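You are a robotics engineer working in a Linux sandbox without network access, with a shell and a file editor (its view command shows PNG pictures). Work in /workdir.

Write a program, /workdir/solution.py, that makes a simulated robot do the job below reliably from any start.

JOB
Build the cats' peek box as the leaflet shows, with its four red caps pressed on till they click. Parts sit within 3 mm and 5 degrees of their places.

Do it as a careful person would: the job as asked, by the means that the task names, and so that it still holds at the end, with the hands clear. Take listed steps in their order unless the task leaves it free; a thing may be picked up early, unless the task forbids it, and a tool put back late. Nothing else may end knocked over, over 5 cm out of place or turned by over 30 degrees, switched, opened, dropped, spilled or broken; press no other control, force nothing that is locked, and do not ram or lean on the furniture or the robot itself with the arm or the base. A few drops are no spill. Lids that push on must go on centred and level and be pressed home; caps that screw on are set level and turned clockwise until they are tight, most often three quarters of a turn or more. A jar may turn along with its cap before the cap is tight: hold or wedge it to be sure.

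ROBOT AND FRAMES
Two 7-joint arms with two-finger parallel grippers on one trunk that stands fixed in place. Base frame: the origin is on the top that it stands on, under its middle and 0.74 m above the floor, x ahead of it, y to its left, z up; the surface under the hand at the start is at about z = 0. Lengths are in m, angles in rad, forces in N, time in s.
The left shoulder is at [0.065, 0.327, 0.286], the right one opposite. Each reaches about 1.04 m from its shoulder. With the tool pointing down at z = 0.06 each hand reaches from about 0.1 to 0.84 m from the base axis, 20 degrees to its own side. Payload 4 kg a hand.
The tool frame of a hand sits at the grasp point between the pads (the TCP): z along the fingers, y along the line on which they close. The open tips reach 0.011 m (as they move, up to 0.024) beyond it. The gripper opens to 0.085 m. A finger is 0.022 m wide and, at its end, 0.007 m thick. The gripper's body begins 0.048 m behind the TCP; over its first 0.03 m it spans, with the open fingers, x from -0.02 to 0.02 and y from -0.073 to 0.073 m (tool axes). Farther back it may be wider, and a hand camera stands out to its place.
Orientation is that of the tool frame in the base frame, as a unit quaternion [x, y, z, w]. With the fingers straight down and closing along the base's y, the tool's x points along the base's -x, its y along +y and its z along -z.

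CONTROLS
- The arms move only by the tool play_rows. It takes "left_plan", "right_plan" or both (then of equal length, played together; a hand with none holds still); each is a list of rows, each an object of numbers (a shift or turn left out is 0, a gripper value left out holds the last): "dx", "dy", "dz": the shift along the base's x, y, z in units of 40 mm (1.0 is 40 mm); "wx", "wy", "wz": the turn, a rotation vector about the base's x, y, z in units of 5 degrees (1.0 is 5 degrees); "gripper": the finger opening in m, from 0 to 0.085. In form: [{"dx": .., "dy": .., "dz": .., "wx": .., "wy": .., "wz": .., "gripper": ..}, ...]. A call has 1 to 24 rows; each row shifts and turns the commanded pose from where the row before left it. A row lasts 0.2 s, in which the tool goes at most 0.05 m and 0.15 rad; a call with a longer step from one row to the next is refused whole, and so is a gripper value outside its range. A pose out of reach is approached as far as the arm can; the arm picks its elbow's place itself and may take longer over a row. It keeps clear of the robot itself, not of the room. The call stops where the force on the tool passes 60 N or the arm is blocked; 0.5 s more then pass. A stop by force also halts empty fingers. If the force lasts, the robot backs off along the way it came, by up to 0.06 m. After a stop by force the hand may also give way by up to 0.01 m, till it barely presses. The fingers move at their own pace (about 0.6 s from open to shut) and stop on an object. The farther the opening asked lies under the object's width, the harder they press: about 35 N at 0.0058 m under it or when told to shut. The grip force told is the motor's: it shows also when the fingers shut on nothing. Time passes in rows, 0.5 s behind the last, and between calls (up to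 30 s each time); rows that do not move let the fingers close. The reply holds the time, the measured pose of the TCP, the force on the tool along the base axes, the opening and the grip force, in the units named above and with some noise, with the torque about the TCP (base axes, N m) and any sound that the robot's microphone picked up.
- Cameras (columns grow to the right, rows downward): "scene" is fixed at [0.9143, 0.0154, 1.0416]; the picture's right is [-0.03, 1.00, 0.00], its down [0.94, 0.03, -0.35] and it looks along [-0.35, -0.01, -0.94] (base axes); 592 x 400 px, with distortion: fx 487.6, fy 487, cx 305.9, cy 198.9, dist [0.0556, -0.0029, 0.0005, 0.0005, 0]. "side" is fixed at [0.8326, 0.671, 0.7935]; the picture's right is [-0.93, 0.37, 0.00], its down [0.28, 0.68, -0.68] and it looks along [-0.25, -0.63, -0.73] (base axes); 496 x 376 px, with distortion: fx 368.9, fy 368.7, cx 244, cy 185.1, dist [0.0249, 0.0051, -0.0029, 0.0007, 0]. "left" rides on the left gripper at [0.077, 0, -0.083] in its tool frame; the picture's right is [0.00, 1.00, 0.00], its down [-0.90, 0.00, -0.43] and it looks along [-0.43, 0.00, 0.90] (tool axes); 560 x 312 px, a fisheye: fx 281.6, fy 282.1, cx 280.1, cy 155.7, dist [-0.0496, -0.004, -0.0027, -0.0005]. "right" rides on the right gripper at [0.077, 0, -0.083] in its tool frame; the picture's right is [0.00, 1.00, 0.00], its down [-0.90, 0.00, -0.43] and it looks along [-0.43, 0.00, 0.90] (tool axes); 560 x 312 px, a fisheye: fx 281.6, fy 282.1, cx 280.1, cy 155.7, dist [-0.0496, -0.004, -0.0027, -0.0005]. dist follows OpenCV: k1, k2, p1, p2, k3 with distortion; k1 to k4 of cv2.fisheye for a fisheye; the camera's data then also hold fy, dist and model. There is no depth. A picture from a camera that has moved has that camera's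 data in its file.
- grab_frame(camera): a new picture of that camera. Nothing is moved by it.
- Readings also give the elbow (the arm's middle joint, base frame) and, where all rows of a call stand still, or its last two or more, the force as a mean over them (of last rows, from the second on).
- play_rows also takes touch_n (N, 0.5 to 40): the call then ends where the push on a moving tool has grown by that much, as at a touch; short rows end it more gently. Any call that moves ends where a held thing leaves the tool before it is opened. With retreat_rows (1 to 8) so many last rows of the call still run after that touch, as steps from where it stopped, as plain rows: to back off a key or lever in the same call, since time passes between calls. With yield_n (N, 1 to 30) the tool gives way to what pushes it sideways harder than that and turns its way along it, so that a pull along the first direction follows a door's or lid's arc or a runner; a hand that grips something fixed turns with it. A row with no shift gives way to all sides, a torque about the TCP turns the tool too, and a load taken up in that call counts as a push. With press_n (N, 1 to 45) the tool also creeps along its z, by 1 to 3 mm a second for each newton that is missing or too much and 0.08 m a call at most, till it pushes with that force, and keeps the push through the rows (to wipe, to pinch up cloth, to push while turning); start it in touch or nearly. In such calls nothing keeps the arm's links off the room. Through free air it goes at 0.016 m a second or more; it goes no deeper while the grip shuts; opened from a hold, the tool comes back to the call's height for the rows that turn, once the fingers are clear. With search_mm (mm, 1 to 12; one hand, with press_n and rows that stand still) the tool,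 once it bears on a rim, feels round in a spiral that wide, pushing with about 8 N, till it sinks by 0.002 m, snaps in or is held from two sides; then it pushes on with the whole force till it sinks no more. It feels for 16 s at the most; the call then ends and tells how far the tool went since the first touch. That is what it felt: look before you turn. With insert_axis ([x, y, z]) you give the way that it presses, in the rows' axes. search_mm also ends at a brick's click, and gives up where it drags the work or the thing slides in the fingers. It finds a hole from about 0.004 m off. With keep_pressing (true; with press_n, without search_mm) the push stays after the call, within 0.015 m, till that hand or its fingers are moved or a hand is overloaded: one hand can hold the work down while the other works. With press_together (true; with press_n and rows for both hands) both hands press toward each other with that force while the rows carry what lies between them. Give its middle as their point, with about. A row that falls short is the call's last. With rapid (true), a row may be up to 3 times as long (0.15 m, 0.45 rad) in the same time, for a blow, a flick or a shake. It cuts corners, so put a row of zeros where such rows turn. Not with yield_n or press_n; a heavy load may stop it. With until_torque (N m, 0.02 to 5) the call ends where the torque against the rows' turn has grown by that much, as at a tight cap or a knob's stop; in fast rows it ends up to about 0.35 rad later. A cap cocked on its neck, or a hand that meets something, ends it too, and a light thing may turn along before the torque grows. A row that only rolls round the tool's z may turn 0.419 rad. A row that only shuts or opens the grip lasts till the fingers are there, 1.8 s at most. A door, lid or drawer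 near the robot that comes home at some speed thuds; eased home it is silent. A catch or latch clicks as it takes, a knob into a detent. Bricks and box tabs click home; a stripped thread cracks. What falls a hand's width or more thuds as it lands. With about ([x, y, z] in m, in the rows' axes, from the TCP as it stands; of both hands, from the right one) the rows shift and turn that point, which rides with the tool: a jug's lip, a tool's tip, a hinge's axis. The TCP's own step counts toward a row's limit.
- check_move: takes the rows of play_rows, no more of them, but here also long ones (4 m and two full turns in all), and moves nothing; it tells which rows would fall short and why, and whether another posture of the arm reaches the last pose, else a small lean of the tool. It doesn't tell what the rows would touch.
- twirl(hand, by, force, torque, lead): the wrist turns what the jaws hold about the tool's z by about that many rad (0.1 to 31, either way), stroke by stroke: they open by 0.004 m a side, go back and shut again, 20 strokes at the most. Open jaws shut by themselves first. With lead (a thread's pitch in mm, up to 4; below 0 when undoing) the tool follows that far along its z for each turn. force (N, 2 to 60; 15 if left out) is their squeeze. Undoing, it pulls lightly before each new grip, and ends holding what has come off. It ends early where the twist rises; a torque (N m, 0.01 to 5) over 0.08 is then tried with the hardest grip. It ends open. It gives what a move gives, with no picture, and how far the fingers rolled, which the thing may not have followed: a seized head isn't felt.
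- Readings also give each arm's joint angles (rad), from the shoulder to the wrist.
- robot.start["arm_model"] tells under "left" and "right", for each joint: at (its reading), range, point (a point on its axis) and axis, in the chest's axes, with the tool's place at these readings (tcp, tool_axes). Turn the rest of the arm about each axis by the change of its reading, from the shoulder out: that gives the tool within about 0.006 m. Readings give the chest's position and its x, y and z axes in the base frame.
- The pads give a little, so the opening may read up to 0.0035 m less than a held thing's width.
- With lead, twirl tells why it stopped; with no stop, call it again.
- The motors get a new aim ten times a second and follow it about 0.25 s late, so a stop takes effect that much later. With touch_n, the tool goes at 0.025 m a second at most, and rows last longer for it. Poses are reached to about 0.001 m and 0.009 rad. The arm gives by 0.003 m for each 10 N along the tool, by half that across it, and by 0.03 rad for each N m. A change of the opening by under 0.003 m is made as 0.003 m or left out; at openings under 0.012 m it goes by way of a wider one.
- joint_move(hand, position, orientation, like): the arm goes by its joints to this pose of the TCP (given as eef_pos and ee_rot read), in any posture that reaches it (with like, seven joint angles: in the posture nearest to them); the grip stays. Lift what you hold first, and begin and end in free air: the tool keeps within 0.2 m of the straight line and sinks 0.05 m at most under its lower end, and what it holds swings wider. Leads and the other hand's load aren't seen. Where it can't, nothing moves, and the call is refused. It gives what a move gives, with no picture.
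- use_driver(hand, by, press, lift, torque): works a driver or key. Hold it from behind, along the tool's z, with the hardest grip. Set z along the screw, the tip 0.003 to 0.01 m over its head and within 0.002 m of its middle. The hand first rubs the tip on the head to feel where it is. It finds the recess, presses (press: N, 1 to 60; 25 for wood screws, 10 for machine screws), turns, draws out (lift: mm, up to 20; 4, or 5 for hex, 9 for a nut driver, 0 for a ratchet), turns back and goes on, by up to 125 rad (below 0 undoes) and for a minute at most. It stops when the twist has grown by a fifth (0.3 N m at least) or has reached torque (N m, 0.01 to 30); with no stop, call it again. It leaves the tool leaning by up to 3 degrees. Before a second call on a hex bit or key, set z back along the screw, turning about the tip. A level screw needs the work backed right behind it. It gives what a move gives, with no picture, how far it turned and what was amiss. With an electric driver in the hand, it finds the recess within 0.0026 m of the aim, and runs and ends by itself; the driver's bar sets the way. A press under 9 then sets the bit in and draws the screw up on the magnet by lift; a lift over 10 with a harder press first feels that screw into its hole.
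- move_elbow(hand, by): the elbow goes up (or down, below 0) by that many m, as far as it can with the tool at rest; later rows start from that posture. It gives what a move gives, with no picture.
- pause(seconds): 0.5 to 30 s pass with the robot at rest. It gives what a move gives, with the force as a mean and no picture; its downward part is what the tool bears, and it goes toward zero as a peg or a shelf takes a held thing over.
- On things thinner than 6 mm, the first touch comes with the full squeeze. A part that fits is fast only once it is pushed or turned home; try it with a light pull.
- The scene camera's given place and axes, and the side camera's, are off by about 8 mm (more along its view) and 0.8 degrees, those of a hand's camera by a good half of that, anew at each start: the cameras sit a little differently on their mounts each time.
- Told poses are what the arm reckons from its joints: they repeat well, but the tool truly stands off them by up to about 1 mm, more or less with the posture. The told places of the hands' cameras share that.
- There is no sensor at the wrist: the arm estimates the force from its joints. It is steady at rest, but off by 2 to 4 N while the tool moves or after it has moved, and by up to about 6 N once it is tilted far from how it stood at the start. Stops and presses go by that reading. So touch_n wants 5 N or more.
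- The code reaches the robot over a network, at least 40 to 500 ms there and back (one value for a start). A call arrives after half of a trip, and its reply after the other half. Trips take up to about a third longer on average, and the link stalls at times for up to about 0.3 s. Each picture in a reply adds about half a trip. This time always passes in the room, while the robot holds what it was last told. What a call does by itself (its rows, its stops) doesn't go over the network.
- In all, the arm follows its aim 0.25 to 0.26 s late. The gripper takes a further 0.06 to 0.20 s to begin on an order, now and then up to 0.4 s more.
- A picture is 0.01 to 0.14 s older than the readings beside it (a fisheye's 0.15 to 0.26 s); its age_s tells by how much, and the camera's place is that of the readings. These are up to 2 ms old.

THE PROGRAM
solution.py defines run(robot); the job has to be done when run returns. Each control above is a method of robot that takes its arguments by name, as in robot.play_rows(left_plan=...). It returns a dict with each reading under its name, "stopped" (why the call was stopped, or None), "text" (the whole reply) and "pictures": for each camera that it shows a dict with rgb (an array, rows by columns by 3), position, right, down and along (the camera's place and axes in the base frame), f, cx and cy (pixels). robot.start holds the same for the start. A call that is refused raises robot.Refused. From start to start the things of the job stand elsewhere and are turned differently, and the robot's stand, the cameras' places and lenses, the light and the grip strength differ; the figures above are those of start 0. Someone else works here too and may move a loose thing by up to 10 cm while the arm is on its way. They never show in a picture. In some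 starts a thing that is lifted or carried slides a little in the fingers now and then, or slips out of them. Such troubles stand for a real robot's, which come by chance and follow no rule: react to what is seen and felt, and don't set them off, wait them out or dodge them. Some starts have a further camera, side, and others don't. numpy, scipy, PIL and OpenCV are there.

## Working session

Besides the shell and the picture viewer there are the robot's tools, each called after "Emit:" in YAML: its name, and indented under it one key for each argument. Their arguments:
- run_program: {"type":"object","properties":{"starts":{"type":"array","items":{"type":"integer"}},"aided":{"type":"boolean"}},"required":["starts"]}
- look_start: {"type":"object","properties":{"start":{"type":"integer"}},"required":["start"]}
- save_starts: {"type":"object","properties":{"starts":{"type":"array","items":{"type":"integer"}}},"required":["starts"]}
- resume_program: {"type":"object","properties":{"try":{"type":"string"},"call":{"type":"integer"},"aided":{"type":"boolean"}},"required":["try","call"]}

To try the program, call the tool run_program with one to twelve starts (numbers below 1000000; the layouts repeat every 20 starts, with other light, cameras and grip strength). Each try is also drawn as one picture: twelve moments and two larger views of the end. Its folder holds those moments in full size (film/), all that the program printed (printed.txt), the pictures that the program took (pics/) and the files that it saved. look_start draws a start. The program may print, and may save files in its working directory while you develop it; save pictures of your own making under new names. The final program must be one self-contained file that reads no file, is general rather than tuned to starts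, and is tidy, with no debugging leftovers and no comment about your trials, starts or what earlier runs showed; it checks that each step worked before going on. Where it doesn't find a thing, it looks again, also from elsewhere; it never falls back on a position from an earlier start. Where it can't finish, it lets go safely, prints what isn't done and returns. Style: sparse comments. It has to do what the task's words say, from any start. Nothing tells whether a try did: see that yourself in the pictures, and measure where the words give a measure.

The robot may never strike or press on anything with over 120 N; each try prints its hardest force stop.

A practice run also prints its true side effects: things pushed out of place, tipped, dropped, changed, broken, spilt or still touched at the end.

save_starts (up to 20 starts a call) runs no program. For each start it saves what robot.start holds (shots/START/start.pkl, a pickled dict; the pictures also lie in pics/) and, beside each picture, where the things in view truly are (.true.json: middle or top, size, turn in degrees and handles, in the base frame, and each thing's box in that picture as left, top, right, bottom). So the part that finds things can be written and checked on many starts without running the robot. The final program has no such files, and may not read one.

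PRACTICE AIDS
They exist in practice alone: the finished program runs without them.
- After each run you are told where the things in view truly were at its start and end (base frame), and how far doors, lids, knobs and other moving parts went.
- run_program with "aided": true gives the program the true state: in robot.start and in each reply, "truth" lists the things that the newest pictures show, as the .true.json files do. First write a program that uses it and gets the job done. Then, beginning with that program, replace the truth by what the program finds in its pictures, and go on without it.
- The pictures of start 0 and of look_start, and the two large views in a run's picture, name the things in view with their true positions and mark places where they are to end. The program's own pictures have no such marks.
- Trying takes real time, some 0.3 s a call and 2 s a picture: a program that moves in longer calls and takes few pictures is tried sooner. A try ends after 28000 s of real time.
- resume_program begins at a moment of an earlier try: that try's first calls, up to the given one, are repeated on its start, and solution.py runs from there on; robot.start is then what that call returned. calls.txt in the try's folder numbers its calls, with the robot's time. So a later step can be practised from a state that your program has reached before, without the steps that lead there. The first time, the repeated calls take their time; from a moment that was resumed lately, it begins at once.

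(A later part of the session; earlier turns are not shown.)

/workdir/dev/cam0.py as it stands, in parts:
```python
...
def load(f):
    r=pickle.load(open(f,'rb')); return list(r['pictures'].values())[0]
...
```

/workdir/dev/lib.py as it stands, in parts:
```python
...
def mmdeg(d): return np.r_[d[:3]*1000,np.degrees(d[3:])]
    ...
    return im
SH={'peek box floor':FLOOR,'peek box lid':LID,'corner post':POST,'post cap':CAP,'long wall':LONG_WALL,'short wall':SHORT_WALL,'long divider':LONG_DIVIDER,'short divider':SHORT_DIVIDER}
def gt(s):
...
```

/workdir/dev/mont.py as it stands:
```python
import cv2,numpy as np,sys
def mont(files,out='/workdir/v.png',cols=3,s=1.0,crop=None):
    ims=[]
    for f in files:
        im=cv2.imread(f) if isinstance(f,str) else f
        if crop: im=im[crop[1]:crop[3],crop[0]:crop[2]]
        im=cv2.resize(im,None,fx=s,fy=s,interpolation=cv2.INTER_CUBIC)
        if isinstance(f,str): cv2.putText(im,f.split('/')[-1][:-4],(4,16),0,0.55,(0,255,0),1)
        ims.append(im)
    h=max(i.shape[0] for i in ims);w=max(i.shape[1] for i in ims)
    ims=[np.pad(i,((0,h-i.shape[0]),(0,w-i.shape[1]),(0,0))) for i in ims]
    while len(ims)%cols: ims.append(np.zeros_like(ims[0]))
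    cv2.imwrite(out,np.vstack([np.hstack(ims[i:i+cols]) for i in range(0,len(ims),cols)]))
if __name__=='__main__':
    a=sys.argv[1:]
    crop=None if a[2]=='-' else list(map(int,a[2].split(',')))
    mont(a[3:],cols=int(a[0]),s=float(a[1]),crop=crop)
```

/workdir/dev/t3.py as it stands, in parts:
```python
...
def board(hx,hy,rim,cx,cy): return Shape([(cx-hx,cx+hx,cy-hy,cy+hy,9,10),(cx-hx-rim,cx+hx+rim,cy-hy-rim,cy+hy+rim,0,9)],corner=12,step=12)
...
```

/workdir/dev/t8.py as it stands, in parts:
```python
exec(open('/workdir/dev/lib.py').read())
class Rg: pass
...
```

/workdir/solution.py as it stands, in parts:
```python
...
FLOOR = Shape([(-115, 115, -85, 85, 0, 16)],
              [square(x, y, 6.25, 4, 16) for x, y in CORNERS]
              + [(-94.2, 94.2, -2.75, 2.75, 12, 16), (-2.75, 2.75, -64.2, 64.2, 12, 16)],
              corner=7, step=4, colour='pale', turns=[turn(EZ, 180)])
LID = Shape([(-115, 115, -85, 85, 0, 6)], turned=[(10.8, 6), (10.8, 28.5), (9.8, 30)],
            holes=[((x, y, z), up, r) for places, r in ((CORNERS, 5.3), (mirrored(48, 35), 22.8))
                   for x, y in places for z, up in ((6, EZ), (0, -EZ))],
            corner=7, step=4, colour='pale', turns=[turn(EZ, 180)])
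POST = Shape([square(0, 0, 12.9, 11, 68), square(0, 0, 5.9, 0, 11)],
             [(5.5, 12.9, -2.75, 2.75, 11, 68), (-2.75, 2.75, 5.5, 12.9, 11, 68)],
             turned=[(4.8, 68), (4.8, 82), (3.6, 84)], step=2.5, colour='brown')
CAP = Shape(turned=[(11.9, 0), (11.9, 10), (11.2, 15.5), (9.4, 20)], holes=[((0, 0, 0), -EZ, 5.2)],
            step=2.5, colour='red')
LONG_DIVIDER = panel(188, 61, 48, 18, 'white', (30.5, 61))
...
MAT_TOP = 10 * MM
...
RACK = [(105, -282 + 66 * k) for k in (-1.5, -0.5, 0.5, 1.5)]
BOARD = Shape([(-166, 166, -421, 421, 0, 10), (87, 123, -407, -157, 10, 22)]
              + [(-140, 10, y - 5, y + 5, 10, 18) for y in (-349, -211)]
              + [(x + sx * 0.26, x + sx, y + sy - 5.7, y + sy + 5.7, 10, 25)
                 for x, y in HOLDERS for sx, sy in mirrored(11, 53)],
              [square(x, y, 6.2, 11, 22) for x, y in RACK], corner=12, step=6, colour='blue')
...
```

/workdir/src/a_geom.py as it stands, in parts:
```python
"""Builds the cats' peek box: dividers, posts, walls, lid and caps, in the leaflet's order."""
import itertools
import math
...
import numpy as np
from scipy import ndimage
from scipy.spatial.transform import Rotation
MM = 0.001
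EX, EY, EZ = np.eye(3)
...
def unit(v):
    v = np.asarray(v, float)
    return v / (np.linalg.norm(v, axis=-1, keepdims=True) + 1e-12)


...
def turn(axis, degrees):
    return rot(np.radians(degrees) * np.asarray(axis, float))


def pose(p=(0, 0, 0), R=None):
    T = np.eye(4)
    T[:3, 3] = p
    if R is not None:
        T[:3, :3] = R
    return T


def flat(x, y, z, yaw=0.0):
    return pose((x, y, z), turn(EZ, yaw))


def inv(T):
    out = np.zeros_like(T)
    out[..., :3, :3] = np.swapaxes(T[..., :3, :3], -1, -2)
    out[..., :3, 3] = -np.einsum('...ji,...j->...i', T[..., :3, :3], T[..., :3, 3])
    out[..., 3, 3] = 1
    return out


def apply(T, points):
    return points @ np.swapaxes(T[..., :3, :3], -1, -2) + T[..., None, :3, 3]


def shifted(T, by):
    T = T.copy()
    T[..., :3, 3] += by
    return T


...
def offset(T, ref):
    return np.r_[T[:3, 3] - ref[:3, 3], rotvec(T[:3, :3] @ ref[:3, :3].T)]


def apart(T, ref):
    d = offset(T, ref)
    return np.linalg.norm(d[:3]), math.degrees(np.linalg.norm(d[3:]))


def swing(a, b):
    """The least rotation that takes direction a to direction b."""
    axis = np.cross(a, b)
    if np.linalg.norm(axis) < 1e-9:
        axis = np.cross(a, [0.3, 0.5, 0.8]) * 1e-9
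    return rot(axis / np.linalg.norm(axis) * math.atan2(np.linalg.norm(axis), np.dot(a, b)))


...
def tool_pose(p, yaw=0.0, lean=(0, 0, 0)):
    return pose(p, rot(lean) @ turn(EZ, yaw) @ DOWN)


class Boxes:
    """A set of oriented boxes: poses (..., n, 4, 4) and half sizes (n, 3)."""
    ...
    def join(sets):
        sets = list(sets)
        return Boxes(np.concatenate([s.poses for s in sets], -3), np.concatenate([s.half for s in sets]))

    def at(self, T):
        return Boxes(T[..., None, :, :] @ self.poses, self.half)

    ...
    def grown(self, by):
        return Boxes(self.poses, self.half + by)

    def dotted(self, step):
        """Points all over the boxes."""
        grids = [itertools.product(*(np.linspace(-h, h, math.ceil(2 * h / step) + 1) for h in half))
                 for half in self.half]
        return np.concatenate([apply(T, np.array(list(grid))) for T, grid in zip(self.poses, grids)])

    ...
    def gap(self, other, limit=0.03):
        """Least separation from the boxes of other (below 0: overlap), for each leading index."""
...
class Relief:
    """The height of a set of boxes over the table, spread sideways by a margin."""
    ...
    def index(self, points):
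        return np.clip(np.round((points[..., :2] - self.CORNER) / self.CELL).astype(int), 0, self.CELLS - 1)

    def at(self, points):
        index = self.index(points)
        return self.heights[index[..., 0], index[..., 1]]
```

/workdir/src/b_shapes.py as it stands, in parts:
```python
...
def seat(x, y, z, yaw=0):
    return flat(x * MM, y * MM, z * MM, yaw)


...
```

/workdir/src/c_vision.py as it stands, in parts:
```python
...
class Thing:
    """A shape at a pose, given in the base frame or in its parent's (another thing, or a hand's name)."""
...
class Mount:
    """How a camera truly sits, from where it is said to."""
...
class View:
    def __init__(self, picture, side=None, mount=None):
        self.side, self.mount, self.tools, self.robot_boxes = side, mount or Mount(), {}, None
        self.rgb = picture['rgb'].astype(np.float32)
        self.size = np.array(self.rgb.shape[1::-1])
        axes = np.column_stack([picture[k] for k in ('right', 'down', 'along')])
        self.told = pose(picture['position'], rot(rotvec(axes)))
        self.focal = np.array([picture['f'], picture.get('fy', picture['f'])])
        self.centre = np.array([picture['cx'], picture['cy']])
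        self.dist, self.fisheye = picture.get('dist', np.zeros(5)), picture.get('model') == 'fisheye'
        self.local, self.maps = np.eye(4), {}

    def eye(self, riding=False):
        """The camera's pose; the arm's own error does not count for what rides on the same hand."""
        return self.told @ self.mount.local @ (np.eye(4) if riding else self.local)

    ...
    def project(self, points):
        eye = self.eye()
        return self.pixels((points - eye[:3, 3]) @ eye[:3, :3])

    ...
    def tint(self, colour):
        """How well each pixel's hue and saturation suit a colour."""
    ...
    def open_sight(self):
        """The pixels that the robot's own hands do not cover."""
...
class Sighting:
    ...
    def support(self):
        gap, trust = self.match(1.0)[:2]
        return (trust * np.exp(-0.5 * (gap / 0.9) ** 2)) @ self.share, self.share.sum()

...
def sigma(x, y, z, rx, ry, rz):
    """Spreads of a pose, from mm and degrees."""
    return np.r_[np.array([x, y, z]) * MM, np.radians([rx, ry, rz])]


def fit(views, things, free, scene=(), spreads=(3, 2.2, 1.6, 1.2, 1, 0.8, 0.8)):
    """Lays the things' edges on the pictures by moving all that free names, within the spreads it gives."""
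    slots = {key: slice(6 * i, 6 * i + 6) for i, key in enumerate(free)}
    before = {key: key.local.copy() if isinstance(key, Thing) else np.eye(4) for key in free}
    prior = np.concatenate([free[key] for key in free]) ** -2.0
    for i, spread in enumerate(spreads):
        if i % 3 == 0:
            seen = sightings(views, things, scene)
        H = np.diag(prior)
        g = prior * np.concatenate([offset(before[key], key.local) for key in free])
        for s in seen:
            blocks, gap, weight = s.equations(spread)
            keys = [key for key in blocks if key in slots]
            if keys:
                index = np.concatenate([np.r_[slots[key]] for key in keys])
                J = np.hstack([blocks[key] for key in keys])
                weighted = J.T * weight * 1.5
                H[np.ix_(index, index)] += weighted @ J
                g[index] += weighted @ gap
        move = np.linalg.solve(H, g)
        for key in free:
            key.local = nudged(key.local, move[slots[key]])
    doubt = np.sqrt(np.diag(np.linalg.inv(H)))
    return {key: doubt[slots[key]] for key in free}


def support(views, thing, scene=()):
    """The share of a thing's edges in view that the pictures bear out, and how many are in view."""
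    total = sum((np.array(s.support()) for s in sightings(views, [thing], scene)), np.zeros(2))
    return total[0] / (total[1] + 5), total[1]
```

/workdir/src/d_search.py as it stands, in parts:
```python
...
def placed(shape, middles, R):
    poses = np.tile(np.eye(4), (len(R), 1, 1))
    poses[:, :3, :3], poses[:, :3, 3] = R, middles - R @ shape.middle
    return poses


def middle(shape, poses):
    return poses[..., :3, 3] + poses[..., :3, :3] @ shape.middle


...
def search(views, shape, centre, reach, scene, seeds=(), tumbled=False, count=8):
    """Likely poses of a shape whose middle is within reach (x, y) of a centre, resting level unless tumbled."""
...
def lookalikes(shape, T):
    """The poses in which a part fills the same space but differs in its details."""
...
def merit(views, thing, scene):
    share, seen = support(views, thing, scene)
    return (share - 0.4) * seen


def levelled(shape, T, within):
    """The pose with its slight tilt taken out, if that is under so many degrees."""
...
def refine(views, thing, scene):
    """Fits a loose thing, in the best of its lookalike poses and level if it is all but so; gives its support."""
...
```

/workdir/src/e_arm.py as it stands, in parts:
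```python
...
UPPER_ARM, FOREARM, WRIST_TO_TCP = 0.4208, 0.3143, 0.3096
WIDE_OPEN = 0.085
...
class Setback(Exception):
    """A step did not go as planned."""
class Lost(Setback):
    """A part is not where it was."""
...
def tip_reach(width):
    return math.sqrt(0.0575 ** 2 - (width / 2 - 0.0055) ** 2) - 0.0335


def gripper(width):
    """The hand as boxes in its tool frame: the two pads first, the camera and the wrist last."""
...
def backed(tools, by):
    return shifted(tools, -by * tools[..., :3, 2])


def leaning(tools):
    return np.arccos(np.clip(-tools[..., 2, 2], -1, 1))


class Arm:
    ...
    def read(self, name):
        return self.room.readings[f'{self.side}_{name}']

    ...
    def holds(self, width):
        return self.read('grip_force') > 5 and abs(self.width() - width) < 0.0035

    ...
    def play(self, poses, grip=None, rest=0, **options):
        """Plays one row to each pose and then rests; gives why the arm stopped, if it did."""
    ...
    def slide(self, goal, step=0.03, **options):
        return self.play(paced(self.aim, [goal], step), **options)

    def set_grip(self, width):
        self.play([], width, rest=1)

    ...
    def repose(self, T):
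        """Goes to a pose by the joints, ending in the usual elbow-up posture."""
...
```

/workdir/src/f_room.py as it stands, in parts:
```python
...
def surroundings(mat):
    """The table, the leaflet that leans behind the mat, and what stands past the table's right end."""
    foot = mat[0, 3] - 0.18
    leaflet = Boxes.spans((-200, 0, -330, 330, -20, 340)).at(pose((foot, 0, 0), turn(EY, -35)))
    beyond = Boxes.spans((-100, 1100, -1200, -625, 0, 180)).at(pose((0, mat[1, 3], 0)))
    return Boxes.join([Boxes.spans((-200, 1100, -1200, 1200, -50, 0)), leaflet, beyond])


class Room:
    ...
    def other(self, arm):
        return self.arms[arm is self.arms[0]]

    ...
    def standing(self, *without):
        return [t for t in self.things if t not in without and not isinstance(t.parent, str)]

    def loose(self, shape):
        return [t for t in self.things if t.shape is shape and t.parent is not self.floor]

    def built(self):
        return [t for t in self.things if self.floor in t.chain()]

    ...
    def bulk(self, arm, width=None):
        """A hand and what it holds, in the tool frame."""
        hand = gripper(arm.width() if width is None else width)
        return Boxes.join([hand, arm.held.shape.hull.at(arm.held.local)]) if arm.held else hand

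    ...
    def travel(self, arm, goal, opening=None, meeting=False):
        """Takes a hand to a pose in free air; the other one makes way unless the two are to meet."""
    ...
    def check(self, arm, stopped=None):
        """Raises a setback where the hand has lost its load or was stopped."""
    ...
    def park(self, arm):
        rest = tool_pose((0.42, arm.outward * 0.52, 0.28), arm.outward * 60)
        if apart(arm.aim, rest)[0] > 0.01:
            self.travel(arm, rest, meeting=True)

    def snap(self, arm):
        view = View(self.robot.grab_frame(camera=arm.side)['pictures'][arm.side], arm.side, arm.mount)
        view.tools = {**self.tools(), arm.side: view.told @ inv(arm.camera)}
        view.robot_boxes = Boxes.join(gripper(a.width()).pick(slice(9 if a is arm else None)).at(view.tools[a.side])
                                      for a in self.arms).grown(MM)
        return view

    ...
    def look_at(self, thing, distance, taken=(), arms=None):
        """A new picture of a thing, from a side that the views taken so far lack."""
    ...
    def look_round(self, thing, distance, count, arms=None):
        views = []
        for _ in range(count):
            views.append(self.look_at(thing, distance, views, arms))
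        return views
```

```bash
cd /workdir && cat > src/g_find.py <<'E'


# ---------------------------------------------------------------- finding the parts

CREDIBLE, SURE = 0.54, 0.7
DISTRICTS = [(0.06, -0.45), (0.05, -0.22), (0.08, 0.02), (0.02, 0.28), (-0.08, -0.38), (0.06, 0.48)]
MOUNTING = sigma(5, 5, 5, 0.6, 0.6, 0.6)


def find_mat(views):
    """The pose of the mat, as the best match of a blue oblong, or None."""
    cell, best, found = 0.005, 0.15, None
    grid = np.stack(np.meshgrid(np.arange(-0.4, 0.4, cell), np.arange(-0.8, 0.8, cell), indexing='ij'), -1)
    grid = np.dstack([grid, np.full(grid.shape[:2], MAT_TOP)])
    size = np.round(BOARD.hi[1::-1] / cell).astype(int) * 2 + 1
    tints = [view.tint('blue') * view.open_sight() for view in views]
    for yaw in range(-24, 25, 2):
        spots = apply(flat(0.52, 0, 0, yaw), grid)
        cells = [view.cells(view.project(spots)) for view in views]
        blue = (sum(tint[at] for tint, at in zip(tints, cells))
                / (sum(view.open_sight()[at] for view, at in zip(views, cells)) + 0.1))
        inner, outer = (cv2.boxFilter(blue, -1, tuple(size + rim), normalize=False) for rim in (0, 10))
        score = (3 * inner - 2 * outer) / size.prod()
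        if score.max() > best:
            best, found = score.max(), flat(*spots.reshape(-1, 3)[score.argmax(), :2], 0, yaw)
    return found


def lead(views, thing, scene):
    """By how much the pictures favour a thing's pose over its lookalikes."""
    merits = [merit(views, Thing(thing.shape, T), scene) for T in lookalikes(thing.shape, thing.local)]
    return merits[0] - max(merits[1:], default=-100)


def marker(spot):
    return Thing(CAP, pose((spot[0], spot[1], 0.025)))


class Lookout(Room):
    """Finds the parts, and keeps track of them."""

    def survey(self):
        for arm in self.arms:
            arm.slide(shifted(arm.aim, max(0, 0.34 - arm.aim[2, 3]) * EZ))
            arm.repose(tool_pose((0.47, arm.outward * 0.4, 0.34), arm.outward * 60))
        self.board = Thing(BOARD, self.locate_mat())
        self.limits = surroundings(self.board.local)
        views = self.calibrate()
        for spot in self.districts()[:4]:
            views += self.look_round(marker(spot), 0.31, 3)
        fit(views, [self.board], {self.board: sigma(10, 10, 0.1, 0.05, 0.05, 1)}, self.things, (8, 6, 5, 4, 3, 2, 1.5))
        self.things.append(self.board)
        self.limits = surroundings(self.board.local)
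        for shape, (x, y), reach in [(LID, (-0.065, -0.28), (0.15, 0.15)), *[(s, (0, 0.28), (0.2, 0.15)) for s in PANELS],
                                     (POST, (0.04, -0.2), (0.18, 0.4)), (CAP, (0.04, 0), (0.18, 0.5))]:
            for thing in self.candidates(views, shape, apply(self.board.local, np.array([[x, y, 0]]))[0], reach):
                if self.missing(shape) and self.has_room(thing):
                    self.things.append(thing)
            if shape is LONG_DIVIDER:
                self.adjust(views)
        for shape in SEATS:
            self.hunt(shape)

    def locate_mat(self):
        scene = View(self.robot.grab_frame(camera='scene')['pictures']['scene'])
        views = [scene]
        for spots in ((), (0.25, -0.25), (0.0,)):
            views += [view for y in spots for view in self.look_round(marker((0.55, y)), 0.36, 2)]
            found = find_mat(views)
            if found is not None:
                return found
        raise Setback('the mat is not to be seen')

    def calibrate(self):
        """Finds the floor, and from it how the hands' cameras truly sit."""
        centre = self.board.centre()
        for distance in (0.25, 0.3):
            views = [view for arm in self.arms for view in self.look_round(marker(centre), distance, 4, [arm])]
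            for T in search(views, FLOOR, centre, (0.15, 0.15), [self.board], count=3):
                self.floor = Thing(FLOOR, flat(T[0, 3], T[1, 3], MAT_TOP, math.degrees(math.atan2(T[1, 0], T[0, 0]))))
                for arm in self.arms:
                    arm.mount.local = np.eye(4)
                free = {self.floor: sigma(10, 10, 0.05, 0.02, 0.02, 3), **{arm.mount: MOUNTING for arm in self.arms}}
                fit(views, [self.floor], free, (), (12, 10, 8, 8, 6, 6, 4, 4, 3, 3, 2, 2, 1.5))
                self.things = [self.floor]
                self.adjust(views)
                if min(support([view], self.floor)[0] for view in views) > CREDIBLE:
                    return views
                for view in views:
                    view.local = np.eye(4)
        raise Setback('the floor is not to be seen')

    def adjust(self, views):
        """Makes the cameras' mounts and the things agree best with all the views."""
        free = {arm.mount: MOUNTING for arm in self.arms}
        free.update({view: sigma(0.4, 0.4, 0.4, 0.06, 0.06, 0.06) for view in views})
        things = [t for t in self.things if t.shape is not BOARD]
        free.update({t: sigma(2, 2, 0.05 if t is self.floor else 1, 0.05, 0.05, 1) for t in things})
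        fit(views, things, free, self.things, (2, 1.5, 1, 1, 0.8, 0.8))

    def districts(self):
        return list(apply(self.board.local, np.array([(x, y, 0) for x, y in DISTRICTS])))

    def missing(self, shape):
        return max(len(SEATS.get(shape, ())), 1) - sum(t.shape is shape for t in self.things)

    def has_room(self, thing):
        """Whether a thing would rest on something there, and not inside it."""
        others = Boxes.join([self.limits.pick([0])] + [t.shape.core.at(t.at()) for t in self.standing(thing)])
        inside = others.distance(apply(thing.local, thing.shape.filling)) < -MM
        return inside.mean() < 0.2 and thing.shape.hull.at(thing.local).gap(others) < 0.005

    def candidates(self, views, shape, centre, reach, tumbled=False, seeds=()):
        """The poses of a shape near a spot that the views bear out, best first."""
        scene = self.standing()
        count = 3 + 2 * self.missing(shape)
        poses = [T for anyhow in {False, tumbled} for T in search(views, shape, centre, reach, scene, (), anyhow, count)]
        if shape is POST:
            poses += [T for T in (self.board.local @ seat(x, y, 11) for x, y in RACK)
                      if (abs(T[:2, 3] - centre[:2]) < reach).all()]
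        things = [Thing(shape, T) for T in [*seeds, *poses]]
        things = [t for t in things if self.has_room(t) or t.local[2, 3] > 0]
        things = [t for t in things if refine(views, t, scene) > CREDIBLE and self.has_room(t)]
        return sorted(things, key=lambda t: -merit(views, t, scene))

    def inspect(self, thing, views):
        """Looks at a loose thing from near by till its pose is beyond doubt, adding to views; tells if it is there."""
        distance, searched = 0.17 + thing.shape.radius / 2, False
        for _ in range(7):
            near = [v for v in views if np.linalg.norm(v.eye()[:3, 3] - thing.centre()) < 1.6 * distance
                    and v.open_sight()[v.cells(v.project(thing.centre()))]]
            scene = self.standing(thing)
            if len(near) >= 2:
                trial = Thing(thing.shape, thing.local)
                share = refine(near, trial, scene)
                if share < SURE and len(near) >= 3 and not searched:
                    self.things.remove(thing)
                    found = self.candidates(near, thing.shape, thing.centre(), (0.02, 0.02), True, [trial.local])
                    self.things.append(thing)
                    if not found:
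                        return False
                    trial, share, searched = found[0], SURE, True
                if share > CREDIBLE:
                    thing.local = trial.local
                    if (share >= SURE or searched) and lead(near, thing, scene) > (15 if thing.shape is POST else 4):
                        return True
            views.append(self.look_at(thing, distance, near))
        return searched

    def hunt(self, shape, near=None):
        """Searches till all the parts of a shape are accounted for: round a spot first, and then all over."""
        for spot in [near] * 2 * (near is not None) + self.districts():
            if not self.missing(shape):
                return
            views = self.look_round(marker(spot), 0.26, 4)
            for thing in self.candidates(views, shape, np.array(spot), (0.15, 0.15), True):
                if self.missing(shape) and self.has_room(thing):
                    self.things.append(thing)
                    if not self.inspect(thing, views):
                        self.things.remove(thing)
E
cat > src/h_plan.py <<'E'


# ---------------------------------------------------------------- choosing grasps

HAND_OVER_COST = 3.0
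STAND_OFF = 0.05


def pinches(shape):
    """Ways to pinch a part: spot, closing axis, way in, width, the tips' depth past the spot (mm), and drawback."""
    if shape is POST:
        for across, z, depth, pitch in itertools.product((EX, EY), (27, 41, 55), (4, 14), range(0, 360, 15)):
            yield (0, 0, z), across, turn(across, pitch) @ -EZ, 25.8, depth, (14 - depth) / 25 + (55 - z) / 200
    elif shape is CAP:
        for yaw, (z, depth), pitch in itertools.product(range(0, 180, 30), ((10, 7), (10, 3), (13, 4)), range(0, 360, 15)):
            across = turn(EZ, yaw) @ EX
            yield (0, 0, z), across, turn(across, pitch) @ -EZ, 23.8, depth, (z - depth - 3) / 8
    elif shape is LID:
        for yaw, pitch in itertools.product(range(0, 180, 30), range(-45, 46, 15)):
            across = turn(EZ, yaw) @ EX
            yield (0, 0, 20), across, turn(across, pitch) @ -EZ, 21.6, 10 - abs(pitch) / 15, 0
    else:
        end, _, height = shape.hi / MM
        for x in np.arange(-8, 9) * 10:
            for (z, way), pitch in itertools.product(((height - 9, -EZ), (9, EZ)), range(-45, 46, 15)):
                if abs(x) < end - 9:
                    yield (x, 0, z), EY, turn(EY, pitch) @ way, 5, 9, abs(pitch) / 100
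            for way, depth in itertools.product((EY, -EY), (1.8, 7)):
                if abs(x) < end - 9:
                    yield (x, 0, height / 2), EZ, way, height, depth, 0.5 - depth / 20
        for side, z, pitch in itertools.product((-1, 1), (10, height / 2, height - 10), range(-45, 46, 15)):
            yield (side * (end - 9), 0, z), EY, turn(EY, pitch) @ EX * -side, 5, 9, 0.3


@functools.cache
def grasps(shape):
    """Tool poses in a part's frame, the part's width between the pads, and each one's drawback."""
    rows = []
    for (spot, across, way, width, depth, cost), flip in itertools.product(pinches(shape), (1, -1)):
        G = pose(np.array(spot) * MM + way * (depth * MM - tip_reach(width * MM)),
                 np.column_stack([np.cross(flip * across, way), flip * across, way]))
        if gripper(width * MM).pick(slice(2, None)).at(G).gap(shape.core) > 2 * MM:
            off_centre = apply(inv(G), shape.middle[None])[0, 0]
            rows.append((G, width * MM, cost + 5 * abs(off_centre + 0.02) * (shape in PANELS)))
    return [np.array(column) for column in zip(*rows)]


def tightness(gaps, least=0.4 * MM):
    return np.where(gaps > least, 0.5 * (1 - gaps / 0.012) ** 2, np.inf)


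def hardship(arm, tools, widths, obstacles):
    """How awkward it is to bring the fingers to each of these poses; infinite where it can't be done."""
    _, first, back = np.unique(np.c_[tools.reshape(-1, 16), widths].round(4) + 0, True, True, axis=0)
    tools, widths = tools[first], widths[first]
    cost = sum(arm.strain(T) for T in (tools, backed(tools, STAND_OFF), shifted(tools, 0.09 * EZ))) / 3
    cost = np.where(leaning(tools) < 1.7, cost + 0.8 * leaning(tools) ** 2, np.inf)
    obstacles = obstacles.pick(np.linalg.norm(obstacles.poses[:, :3, 3] - tools[0, :3, 3], axis=1)
                               < 0.45 + np.linalg.norm(obstacles.half, axis=1))
    for width in np.unique(widths):
        for slack, by in ((0, 0), (0.012, 0), (0.012, 0.015), (0.012, 0.033), (0.012, STAND_OFF)):
            which = np.flatnonzero(np.isfinite(cost) & (widths == width))
            if len(which):
                hand = gripper(width + slack)
                hand = hand.grown(0.003 * (np.arange(len(hand.half))[:, None] > 1))
                cost[which] += tightness(hand.at(backed(tools[which], by)).gap(obstacles, 0.012))
    return cost[back.ravel()]


class Plan:
    """Which hand takes a part and how; with a hand-over, which takes it from there and where."""

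    def __init__(self, cost, part, seat, holds, meeting=None):
        self.cost, self.part, self.seat, self.holds, self.meeting = cost, part, seat, holds, meeting


class Planner(Lookout):
    def pick_costs(self, part):
        poses, widths, costs = grasps(part.shape)
        return {arm: costs + hardship(arm, part.local @ poses, widths, self.obstacles(part)) for arm in self.arms}

    def seat_costs(self, shape, seat):
        """For each hand and grasp, the cost of filling a seat, and the best way round for the part to sit."""
        poses, widths, _ = grasps(shape)
        seats, result = seat @ np.array(shape.alike), {}
        tools = (self.floor.at() @ seats)[:, None] @ poses
        for arm in self.arms:
            cost = hardship(arm, tools.reshape(-1, 4, 4), np.tile(widths, len(seats)), self.obstacles())
            cost = cost.reshape(len(seats), -1)
            result[arm] = cost.min(0), seats[cost.argmin(0)]
        return result

    def plan(self, parts, seats):
        """The next move of the best pairing of parts and seats."""
        picks = [self.pick_costs(part) for part in parts]
        fills = [self.seat_costs(parts[0].shape, seat) for seat in seats]
        table = np.array([[min(min((pick[arm] + fill[arm][0]).min(),
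                                   pick[arm].min() + fill[self.other(arm)][0].min() + HAND_OVER_COST + 1, 50)
                               for arm in self.arms) for fill in fills] for pick in picks])
        pairs = sorted(zip(*optimize.linear_sum_assignment(table)), key=lambda pair: table[pair])
        for i, j in pairs + sorted(np.ndindex(table.shape), key=lambda pair: table[pair]):
            best = None
            for arm in self.arms:
                cost = picks[i][arm] + fills[j][arm][0]
                g = cost.argmin()
                if cost[g] < (best.cost if best else np.inf):
                    best = Plan(cost[g], parts[i], fills[j][arm][1][g], [(arm, g)])
            for arm in self.arms:
                best = self.plan_hand_over(parts[i], arm, picks[i][arm], *fills[j][self.other(arm)], best)
            if best:
                return best
        raise Setback(f'there is no way to take a {parts[0].shape.name}')

    def plan_hand_over(self, part, giver, pick, fill, seats, best):
        """A plan with a hand-over, if that beats the best one so far."""
        poses, widths, costs = grasps(part.shape)
        taker, fill, tried = self.other(giver), fill + costs, 0
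        for g in np.argsort(pick):
            bound = (best.cost if best else 50) - HAND_OVER_COST - pick[g]
            takes = np.flatnonzero(fill < bound)
            if not len(takes) or tried > 8:
                break
            cost = fill[takes]
            for width in np.unique(widths[takes]):
                which = widths[takes] == width
                for mine, theirs, by, least in ((0, 0, 0, 0.5), (0.016, 0, 0, 0.5), (0, 0.016, 0, 3), (0, 0.016, 0.02, 3)):
                    hands = gripper(width + theirs).at(backed(poses[takes[which]], by))
                    cost[which] += tightness(hands.gap(gripper(widths[g] + mine).at(poses[g]), 0.012), least * MM) / 2
            for k in np.argsort(cost)[:3]:
                if cost[k] < bound:
                    tried += 1
                    strain, meeting = self.meeting(part, giver, g, takes[k])
                    total = pick[g] + cost[k] + strain + HAND_OVER_COST
                    if total < (best.cost if best else np.inf):
                        best = Plan(total, part, seats[takes[k]], [(giver, g), (taker, takes[k])], meeting)
        return best

    def meeting(self, part, giver, first, second):
        """The cost of the best pose in the air for a part held by both hands, and that pose."""
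        shape, (poses, widths, _) = part.shape, grasps(part.shape)
        wrists = backed(poses[[first, second]], WRIST_TO_TCP)[:, :3, 3]
        across = swing(unit(wrists[0] - wrists[1]), giver.outward * EY)
        turns = [turn(EZ, yaw) @ turn(EY, spin) @ across for yaw in (-25, 0, 25) for spin in range(0, 360, 20)]
        spots = [(x, y, 0) for x in (0.44, 0.51, 0.58) for y in np.arange(-0.24, 0.35, 0.08)]
        T = placed(shape, np.repeat(spots, len(turns), 0), np.tile(turns, (len(spots), 1, 1)))
        T = T[np.maximum(leaning(T @ poses[first]), leaning(T @ poses[second])) < 1.75]
        if not len(T):
            return np.inf, None
        hands = [gripper(widths[g] + 0.02).at(poses[g]) for g in (first, second)]
        points = apply(T, Boxes.join([shape.hull, *hands]).dotted(0.04))
        T[:, 2, 3] += (Relief(self.obstacles(part), 0.03).at(points) + 0.03 - points[..., 2]).max(1)
        centres = middle(shape, T)
        over_box = (abs(apply(inv(self.floor.at()), centres)[:, :2]) < FLOOR.hi[:2] + 0.02).all(1)
        cost = 4 * centres[:, 2] + 0.4 * over_box + 0.5 * np.linalg.norm(centres - part.centre(), axis=1) - 0.6
        for arm, g in ((giver, first), (self.other(giver), second)):
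            for by in (0, 0.09):
                cost += arm.strain(backed(T @ poses[g], by)) / 2 + 0.05 * leaning(T @ poses[g]) ** 2
        return max(cost.min(), 0), T[cost.argmin()]
E
cat > src/i_job.py <<'E'


# ---------------------------------------------------------------- the job

DITHERS = [(0, 0), (0, 0), (0, 0.6), (0, -0.6), (0.7, 0), (-0.7, 0), (0.7, 0.7), (-0.7, -0.7), (-0.7, 0.7), (0.7, -0.7),
           (0, 1.3), (0, -1.3), (1.5, 0), (-1.5, 0)]


class Job(Planner):
    def open_seats(self, shape):
        taken = [middle(shape, t.local) for t in self.built() if t.shape is shape]
        return [s for s in SEATS[shape] if all(np.linalg.norm(middle(shape, s) - spot) > 0.02 for spot in taken)]

    def undone(self):
        return [shape for shape in SEATS if self.open_seats(shape)]

    def build(self):
        self.survey()
        inspected, views = set(), []
        for _ in range(45):
            if not self.undone():
                return
            shape = self.undone()[0]
            try:
                self.hunt(shape)
                views = []
                for part in self.loose(shape):
                    if part not in inspected and not self.inspect(part, views):
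                        self.things.remove(part)
                        raise Lost(shape, part.centre())
                    inspected.add(part)
                if not self.loose(shape):
                    return
                self.carry_out(self.plan(self.loose(shape), self.open_seats(shape)))
            except Setback as setback:
                print('Setback:', setback)
                inspected.clear()
                self.let_go()
                if isinstance(setback, Lost):
                    self.hunt(setback.shape, setback.near)

    def carry_out(self, plan):
        self.pick(plan.part, *plan.holds[0])
        if plan.meeting is not None:
            self.hand_over(plan.part, plan.meeting, *plan.holds[1])
        arm = plan.holds[-1][0]
        self.insert(arm, plan.seat)
        self.release(arm, self.floor)
        self.confirm(arm, plan.part, plan.seat)

    def opening(self, part, tool, width):
        """The opening that leaves the fingers most room on both of their sides."""
        obstacles, way = self.obstacles(part), np.array([backed(tool, by) for by in (0, 0.015, 0.03, STAND_OFF)])
        options = np.minimum(width + np.array([0.026, 0.02, 0.015, 0.01]), WIDE_OPEN)
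        return max(options, key=lambda w: np.minimum(gripper(w).at(way).gap(obstacles), (w - width) / 2).sum())

    def pick(self, part, arm, g):
        G, width = (column[g] for column in grasps(part.shape)[:2])
        opening = self.opening(part, part.local @ G, width)
        self.travel(arm, backed(part.local @ G, STAND_OFF), opening)
        view, scene, before = self.snap(arm), self.standing(part), part.local
        fit([view], [part], {part: sigma(2, 2, 0.5, 0.3, 0.3, 1.5)}, scene)
        share, seen = support([view], part, scene)
        if share < 0.4 and seen > 15:
            part.local = before
            raise Setback(f'the {part.shape.name} has moved')
        goal = part.local @ G
        stopped = arm.slide(backed(goal, 0.025), touch_n=8)
        if not stopped:
            arm.aim = arm.at()
            stopped = arm.slide(goal, 0.005, rest=1, touch_n=7)
        if apart(arm.at(), goal)[0] > 0.003:
            arm.slide(backed(arm.aim, STAND_OFF))
            raise Setback(f'the fingers could not get round the {part.shape.name}')
        if stopped:
            arm.slide(backed(arm.aim, 0.5 * MM))
        self.take(arm, part, G, width, opening)
        up = part.at(self.tools())[:3, 2]
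        self.check(arm, arm.slide(shifted(arm.aim, 0.018 * (up if up[2] > 0.9 else EZ)), 0.006, touch_n=15))

    def take(self, arm, part, G, width, opening):
        arm.set_grip(0)
        if not arm.holds(width):
            arm.set_grip(opening)
            arm.slide(backed(arm.aim, STAND_OFF))
            raise Setback(f'the fingers missed the {part.shape.name}')
        arm.held, arm.grip = part, arm.width()
        part.parent, part.local = arm.side, inv(G)

    def release(self, arm, parent=None):
        part, T = arm.held, arm.held.at(self.tools())
        arm.held = None
        part.parent, part.local = parent, inv(parent.at()) @ T if parent else T
        arm.set_grip(self.opening(part, arm.at(), arm.grip))
        arm.slide(backed(arm.aim, STAND_OFF), 0.017)

    def hand_over(self, part, meeting, taker, g):
        giver = self.other(taker)
        G, width = (column[g] for column in grasps(part.shape)[:2])
        self.park(taker)
        self.travel(giver, meeting @ inv(part.local))
        self.travel(taker, backed(part.at(self.tools()) @ G, 0.09), width + 0.018)
        for by in (0.04, 0):
            view = self.snap(taker)
            self.gauge(giver, [self.snap(giver), view])
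            goal = view.told @ view.mount.local @ inv(view.eye()) @ part.at(self.tools()) @ G
            taker.aim = taker.at()
            stopped = taker.slide(backed(goal, by), 0.005, rest=2, touch_n=8)
            if stopped or not giver.holds(giver.grip):
                taker.slide(backed(taker.aim, 0.08))
                self.check(giver, stopped)
        self.take(taker, part, G, width, width + 0.018)
        giver.held = None
        giver.set_grip(giver.grip + 0.018)
        giver.slide(backed(giver.aim, 0.09), 0.02)
        self.park(giver)
        self.check(taker)

    def gauge(self, arm, views, box=False):
        """Measures how a part sits in a hand, and with box where the floor is, both as that hand reckons."""
        part = arm.held
        free = {view: sigma(1.5, 1.5, 1.5, 0.25, 0.25, 0.25) for view in views if view.side != arm.side}
        free[part] = sigma(3, 0.5, 4, 0.4, 3, 0.4 if part.shape in (POST, *PANELS) else 3)
        things = [part]
        if box:
            self.floor.local = levelled(FLOOR, self.floor.local, 10)
            self.floor.local[2, 3] = MAT_TOP
            free[self.floor] = sigma(3, 3, 1, 0.15, 0.15, 1)
            things += self.built()
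        fit(views, things, free, self.things, (5, 4, 3, 2.2, 1.6, 1.2, 1, 0.8, 0.8))
        return min(support(views, thing, self.things)[0] for thing in things[:2])

    def error(self, arm, seat):
        """How a held part stands off its seat, in base axes."""
        return offset(arm.held.at(self.tools()), self.floor.at() @ seat)

    def insert(self, arm, seat):
        part, watcher = arm.held, self.other(arm)
        gates = [gate * MM for gate in GATES[part.shape]]

        def goal(height, dither=(0, 0)):
            return shifted(self.floor.at() @ seat @ pose(np.r_[dither, 0] * MM), height * EZ) @ inv(part.local)

        def measure():
            return self.gauge(arm, [self.snap(arm), self.snap(watcher)], box=True)

        self.travel(arm, goal(gates[0] + 0.018))
        own = self.snap(arm)
        self.gauge(arm, [own, self.look_at(part, 0.19 + part.shape.radius / 3, [own], [watcher])], box=True)
        self.check(arm, arm.slide(goal(gates[0] + 0.009), 0.005, rest=2, touch_n=8))
        for gate, depth in zip(gates, [gate + 0.009 for gate in gates[1:]] + [-0.003]):
            for dither in DITHERS:
                measure()
                for over in (0.0055, 0.0025):
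                    arm.aim = arm.at()
                    arm.slide(goal(gate + over, dither), 0.003, rest=1, touch_n=6)
                arm.aim = arm.at()
                arm.slide(goal(depth, dither), 0.002, rest=2, touch_n=6)
                self.check(arm)
                if self.error(arm, seat)[2] < gate - 0.002:
                    break
                arm.slide(shifted(arm.aim, 0.008 * EZ), rest=2)
            else:
                raise Setback(f'the {part.shape.name} does not go in')
        for force in (12, 20):
            measure()
            if self.error(arm, seat)[2] < 0.001:
                break
            arm.slide(shifted(arm.aim, -(self.error(arm, seat)[2] + 0.007) * EZ), 0.002, rest=2, touch_n=force)
            self.check(arm)

    def confirm(self, arm, part, seat):
        if part.shape is CAP:
            self.press(arm, part, seat)
        views = [self.snap(hand) for hand in self.arms]
        part.local = seat
        free = {view: sigma(1.5, 1.5, 1.5, 0.25, 0.25, 0.25) for view in views}
        fit(views, self.built(), {**free, part: sigma(2, 2, 3, 1, 1, 2)}, self.things)
        shift, angle = apart(part.local, seat)
        if shift > 0.002 or angle > 4 or support(views, part, self.things)[0] < 0.45:
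            part.parent, part.local = None, part.at()
            raise Setback(f'the {part.shape.name} is not seated')
        part.local = seat

    def press(self, arm, cap, seat):
        top = apply(self.floor.at() @ seat, CAP.hi[None] * EZ)[0]
        tools = np.array([pose(top - R[:, 2] * tip_reach(0), R) for R in LOOKS])
        cost = arm.strain(shifted(tools, 0.03 * EZ)) + 4 * leaning(tools) + [apart(T, arm.aim)[1] / 200 for T in tools]
        goal = tools[cost.argmin()]
        self.travel(arm, shifted(goal, 0.025 * EZ), 0)
        arm.slide(shifted(goal, -0.003 * EZ), 0.004, touch_n=6)
        arm.play([], rest=10, press_n=45, insert_axis=[0, 0, -1])
        arm.slide(shifted(goal, STAND_OFF * EZ), 0.02, grip=0.045, rest=2)

    def let_go(self):
        """Sets down what the hands hold, on the lowest ground near by."""
        for arm in self.arms:
            if arm.held and not arm.holds(arm.grip):
                self.things.remove(arm.held)
                arm.held = None
            if arm.held:
                spots = np.c_[DETOURS, np.full(len(DETOURS), arm.aim[2, 3])]
                tools = np.array([pose(spot, arm.aim[:3, :3]) for spot in spots])
                points = apply(tools, self.bulk(arm).dotted(0.025))
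                tools[:, 2, 3] += (Relief(self.obstacles(), CLEARANCE).at(points) - points[..., 2]).max(1)
                cost = arm.strain(tools) + 50 * tools[:, 2, 3] + np.linalg.norm(spots - arm.aim[:3, 3], axis=1)
                goal = tools[cost.argmin()]
                self.travel(arm, shifted(goal, CLEARANCE * EZ))
                arm.slide(shifted(goal, -0.02 * EZ), 0.003, touch_n=6)
                self.release(arm)


def run(robot):
    job = Job(robot)
    try:
        job.build()
    except Setback as setback:
        print('Stopped:', setback)
    job.let_go()
    for arm in job.arms:
        job.park(arm)
    print('Not done:', [shape.name for shape in job.undone()])
E
python3 - <<'E'
s=open('/workdir/src/a_geom.py').read()
s=s.replace("import itertools","import functools\nimport itertools").replace("from scipy import ndimage","from scipy import ndimage, optimize")
open('/workdir/src/a_geom.py','w').write(s)
s=open('/workdir/src/c_vision.py').read()
s=s.replace("self.tools, self.robot_boxes = side, mount or Mount(), {}, None","self.tools = side, mount or Mount(), {}\n        self.robot_boxes = Boxes(np.zeros((0, 4, 4)), np.zeros((0, 3)))")
open('/workdir/src/c_vision.py','w').write(s)
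E
cat > dev/t9.py <<'E'
exec(open('/workdir/dev/lib.py').read())
import json
for s in range(20):
    st=pickle.load(open(f'/workdir/shots/{s}/start.pkl','rb'))
    v=View(st['pictures']['scene']); t=time.time(); T=find_mat([v])
    tr=[l for l in open('/workdir/all.txt').read().split('--- ')[s+1].split('\n') if 'long divider' in l][0]
    c=eval(tr[tr.index('['):tr.index(']')+1])
    print(s, None if T is None else mmdeg(offset(T,flat(c[0]-.125,c[1]-.279,0))), round(time.time()-t,2))
for sh in SEATS:
    t=time.time(); print(sh.name,len(grasps(sh)[0]),round(time.time()-t,2))
E
python3 dev/t9.py
```

```text
0 [ 0. 29.  0.  0.  0.  0.] 0.08
1 [-15.   4.   0.   0.   0.   0.] 0.08
2 [-15. -11.   0.   0.   0.   0.] 0.08
3 [5. 9. 0. 0. 0. 0.] 0.08
4 [12.61 -1.74  0.    0.    0.   -2.  ] 0.08
5 [20.  9.  0.  0.  0.  0.] 0.08
6 [-10.  -6.   0.   0.   0.   0.] 0.08
7 [-20.  19.   0.   0.   0.   0.] 0.08
8 [20.  9.  0.  0.  0.  0.] 0.08
9 [-5. 19.  0.  0.  0.  0.] 0.09
10 [-17.79   3.78   0.     0.     0.     2.  ] 0.08
11 [ 10. -16.   0.   0.   0.   0.] 0.08
12 [ 0. 19.  0.  0.  0.  0.] 0.08
13 [-25.  14.   0.   0.   0.   0.] 0.08
14 [ 5. -1.  0.  0.  0.  0.] 0.08
15 [25. -6.  0.  0.  0.  0.] 0.09
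16 [15. 14.  0.  0.  0.  0.] 0.09
17 [-15.  29.   0.   0.   0.   0.] 0.09
18 [-5. 24.  0.  0.  0.  0.] 0.1
19 [-10.   9.   0.   0.   0.   0.] 0.09
long divider 560 0.12
short divider 392 0.09
post 360 0.11
long wall 560 0.12
short wall 392 0.08
lid 84 0.02
cap 864 0.15
```

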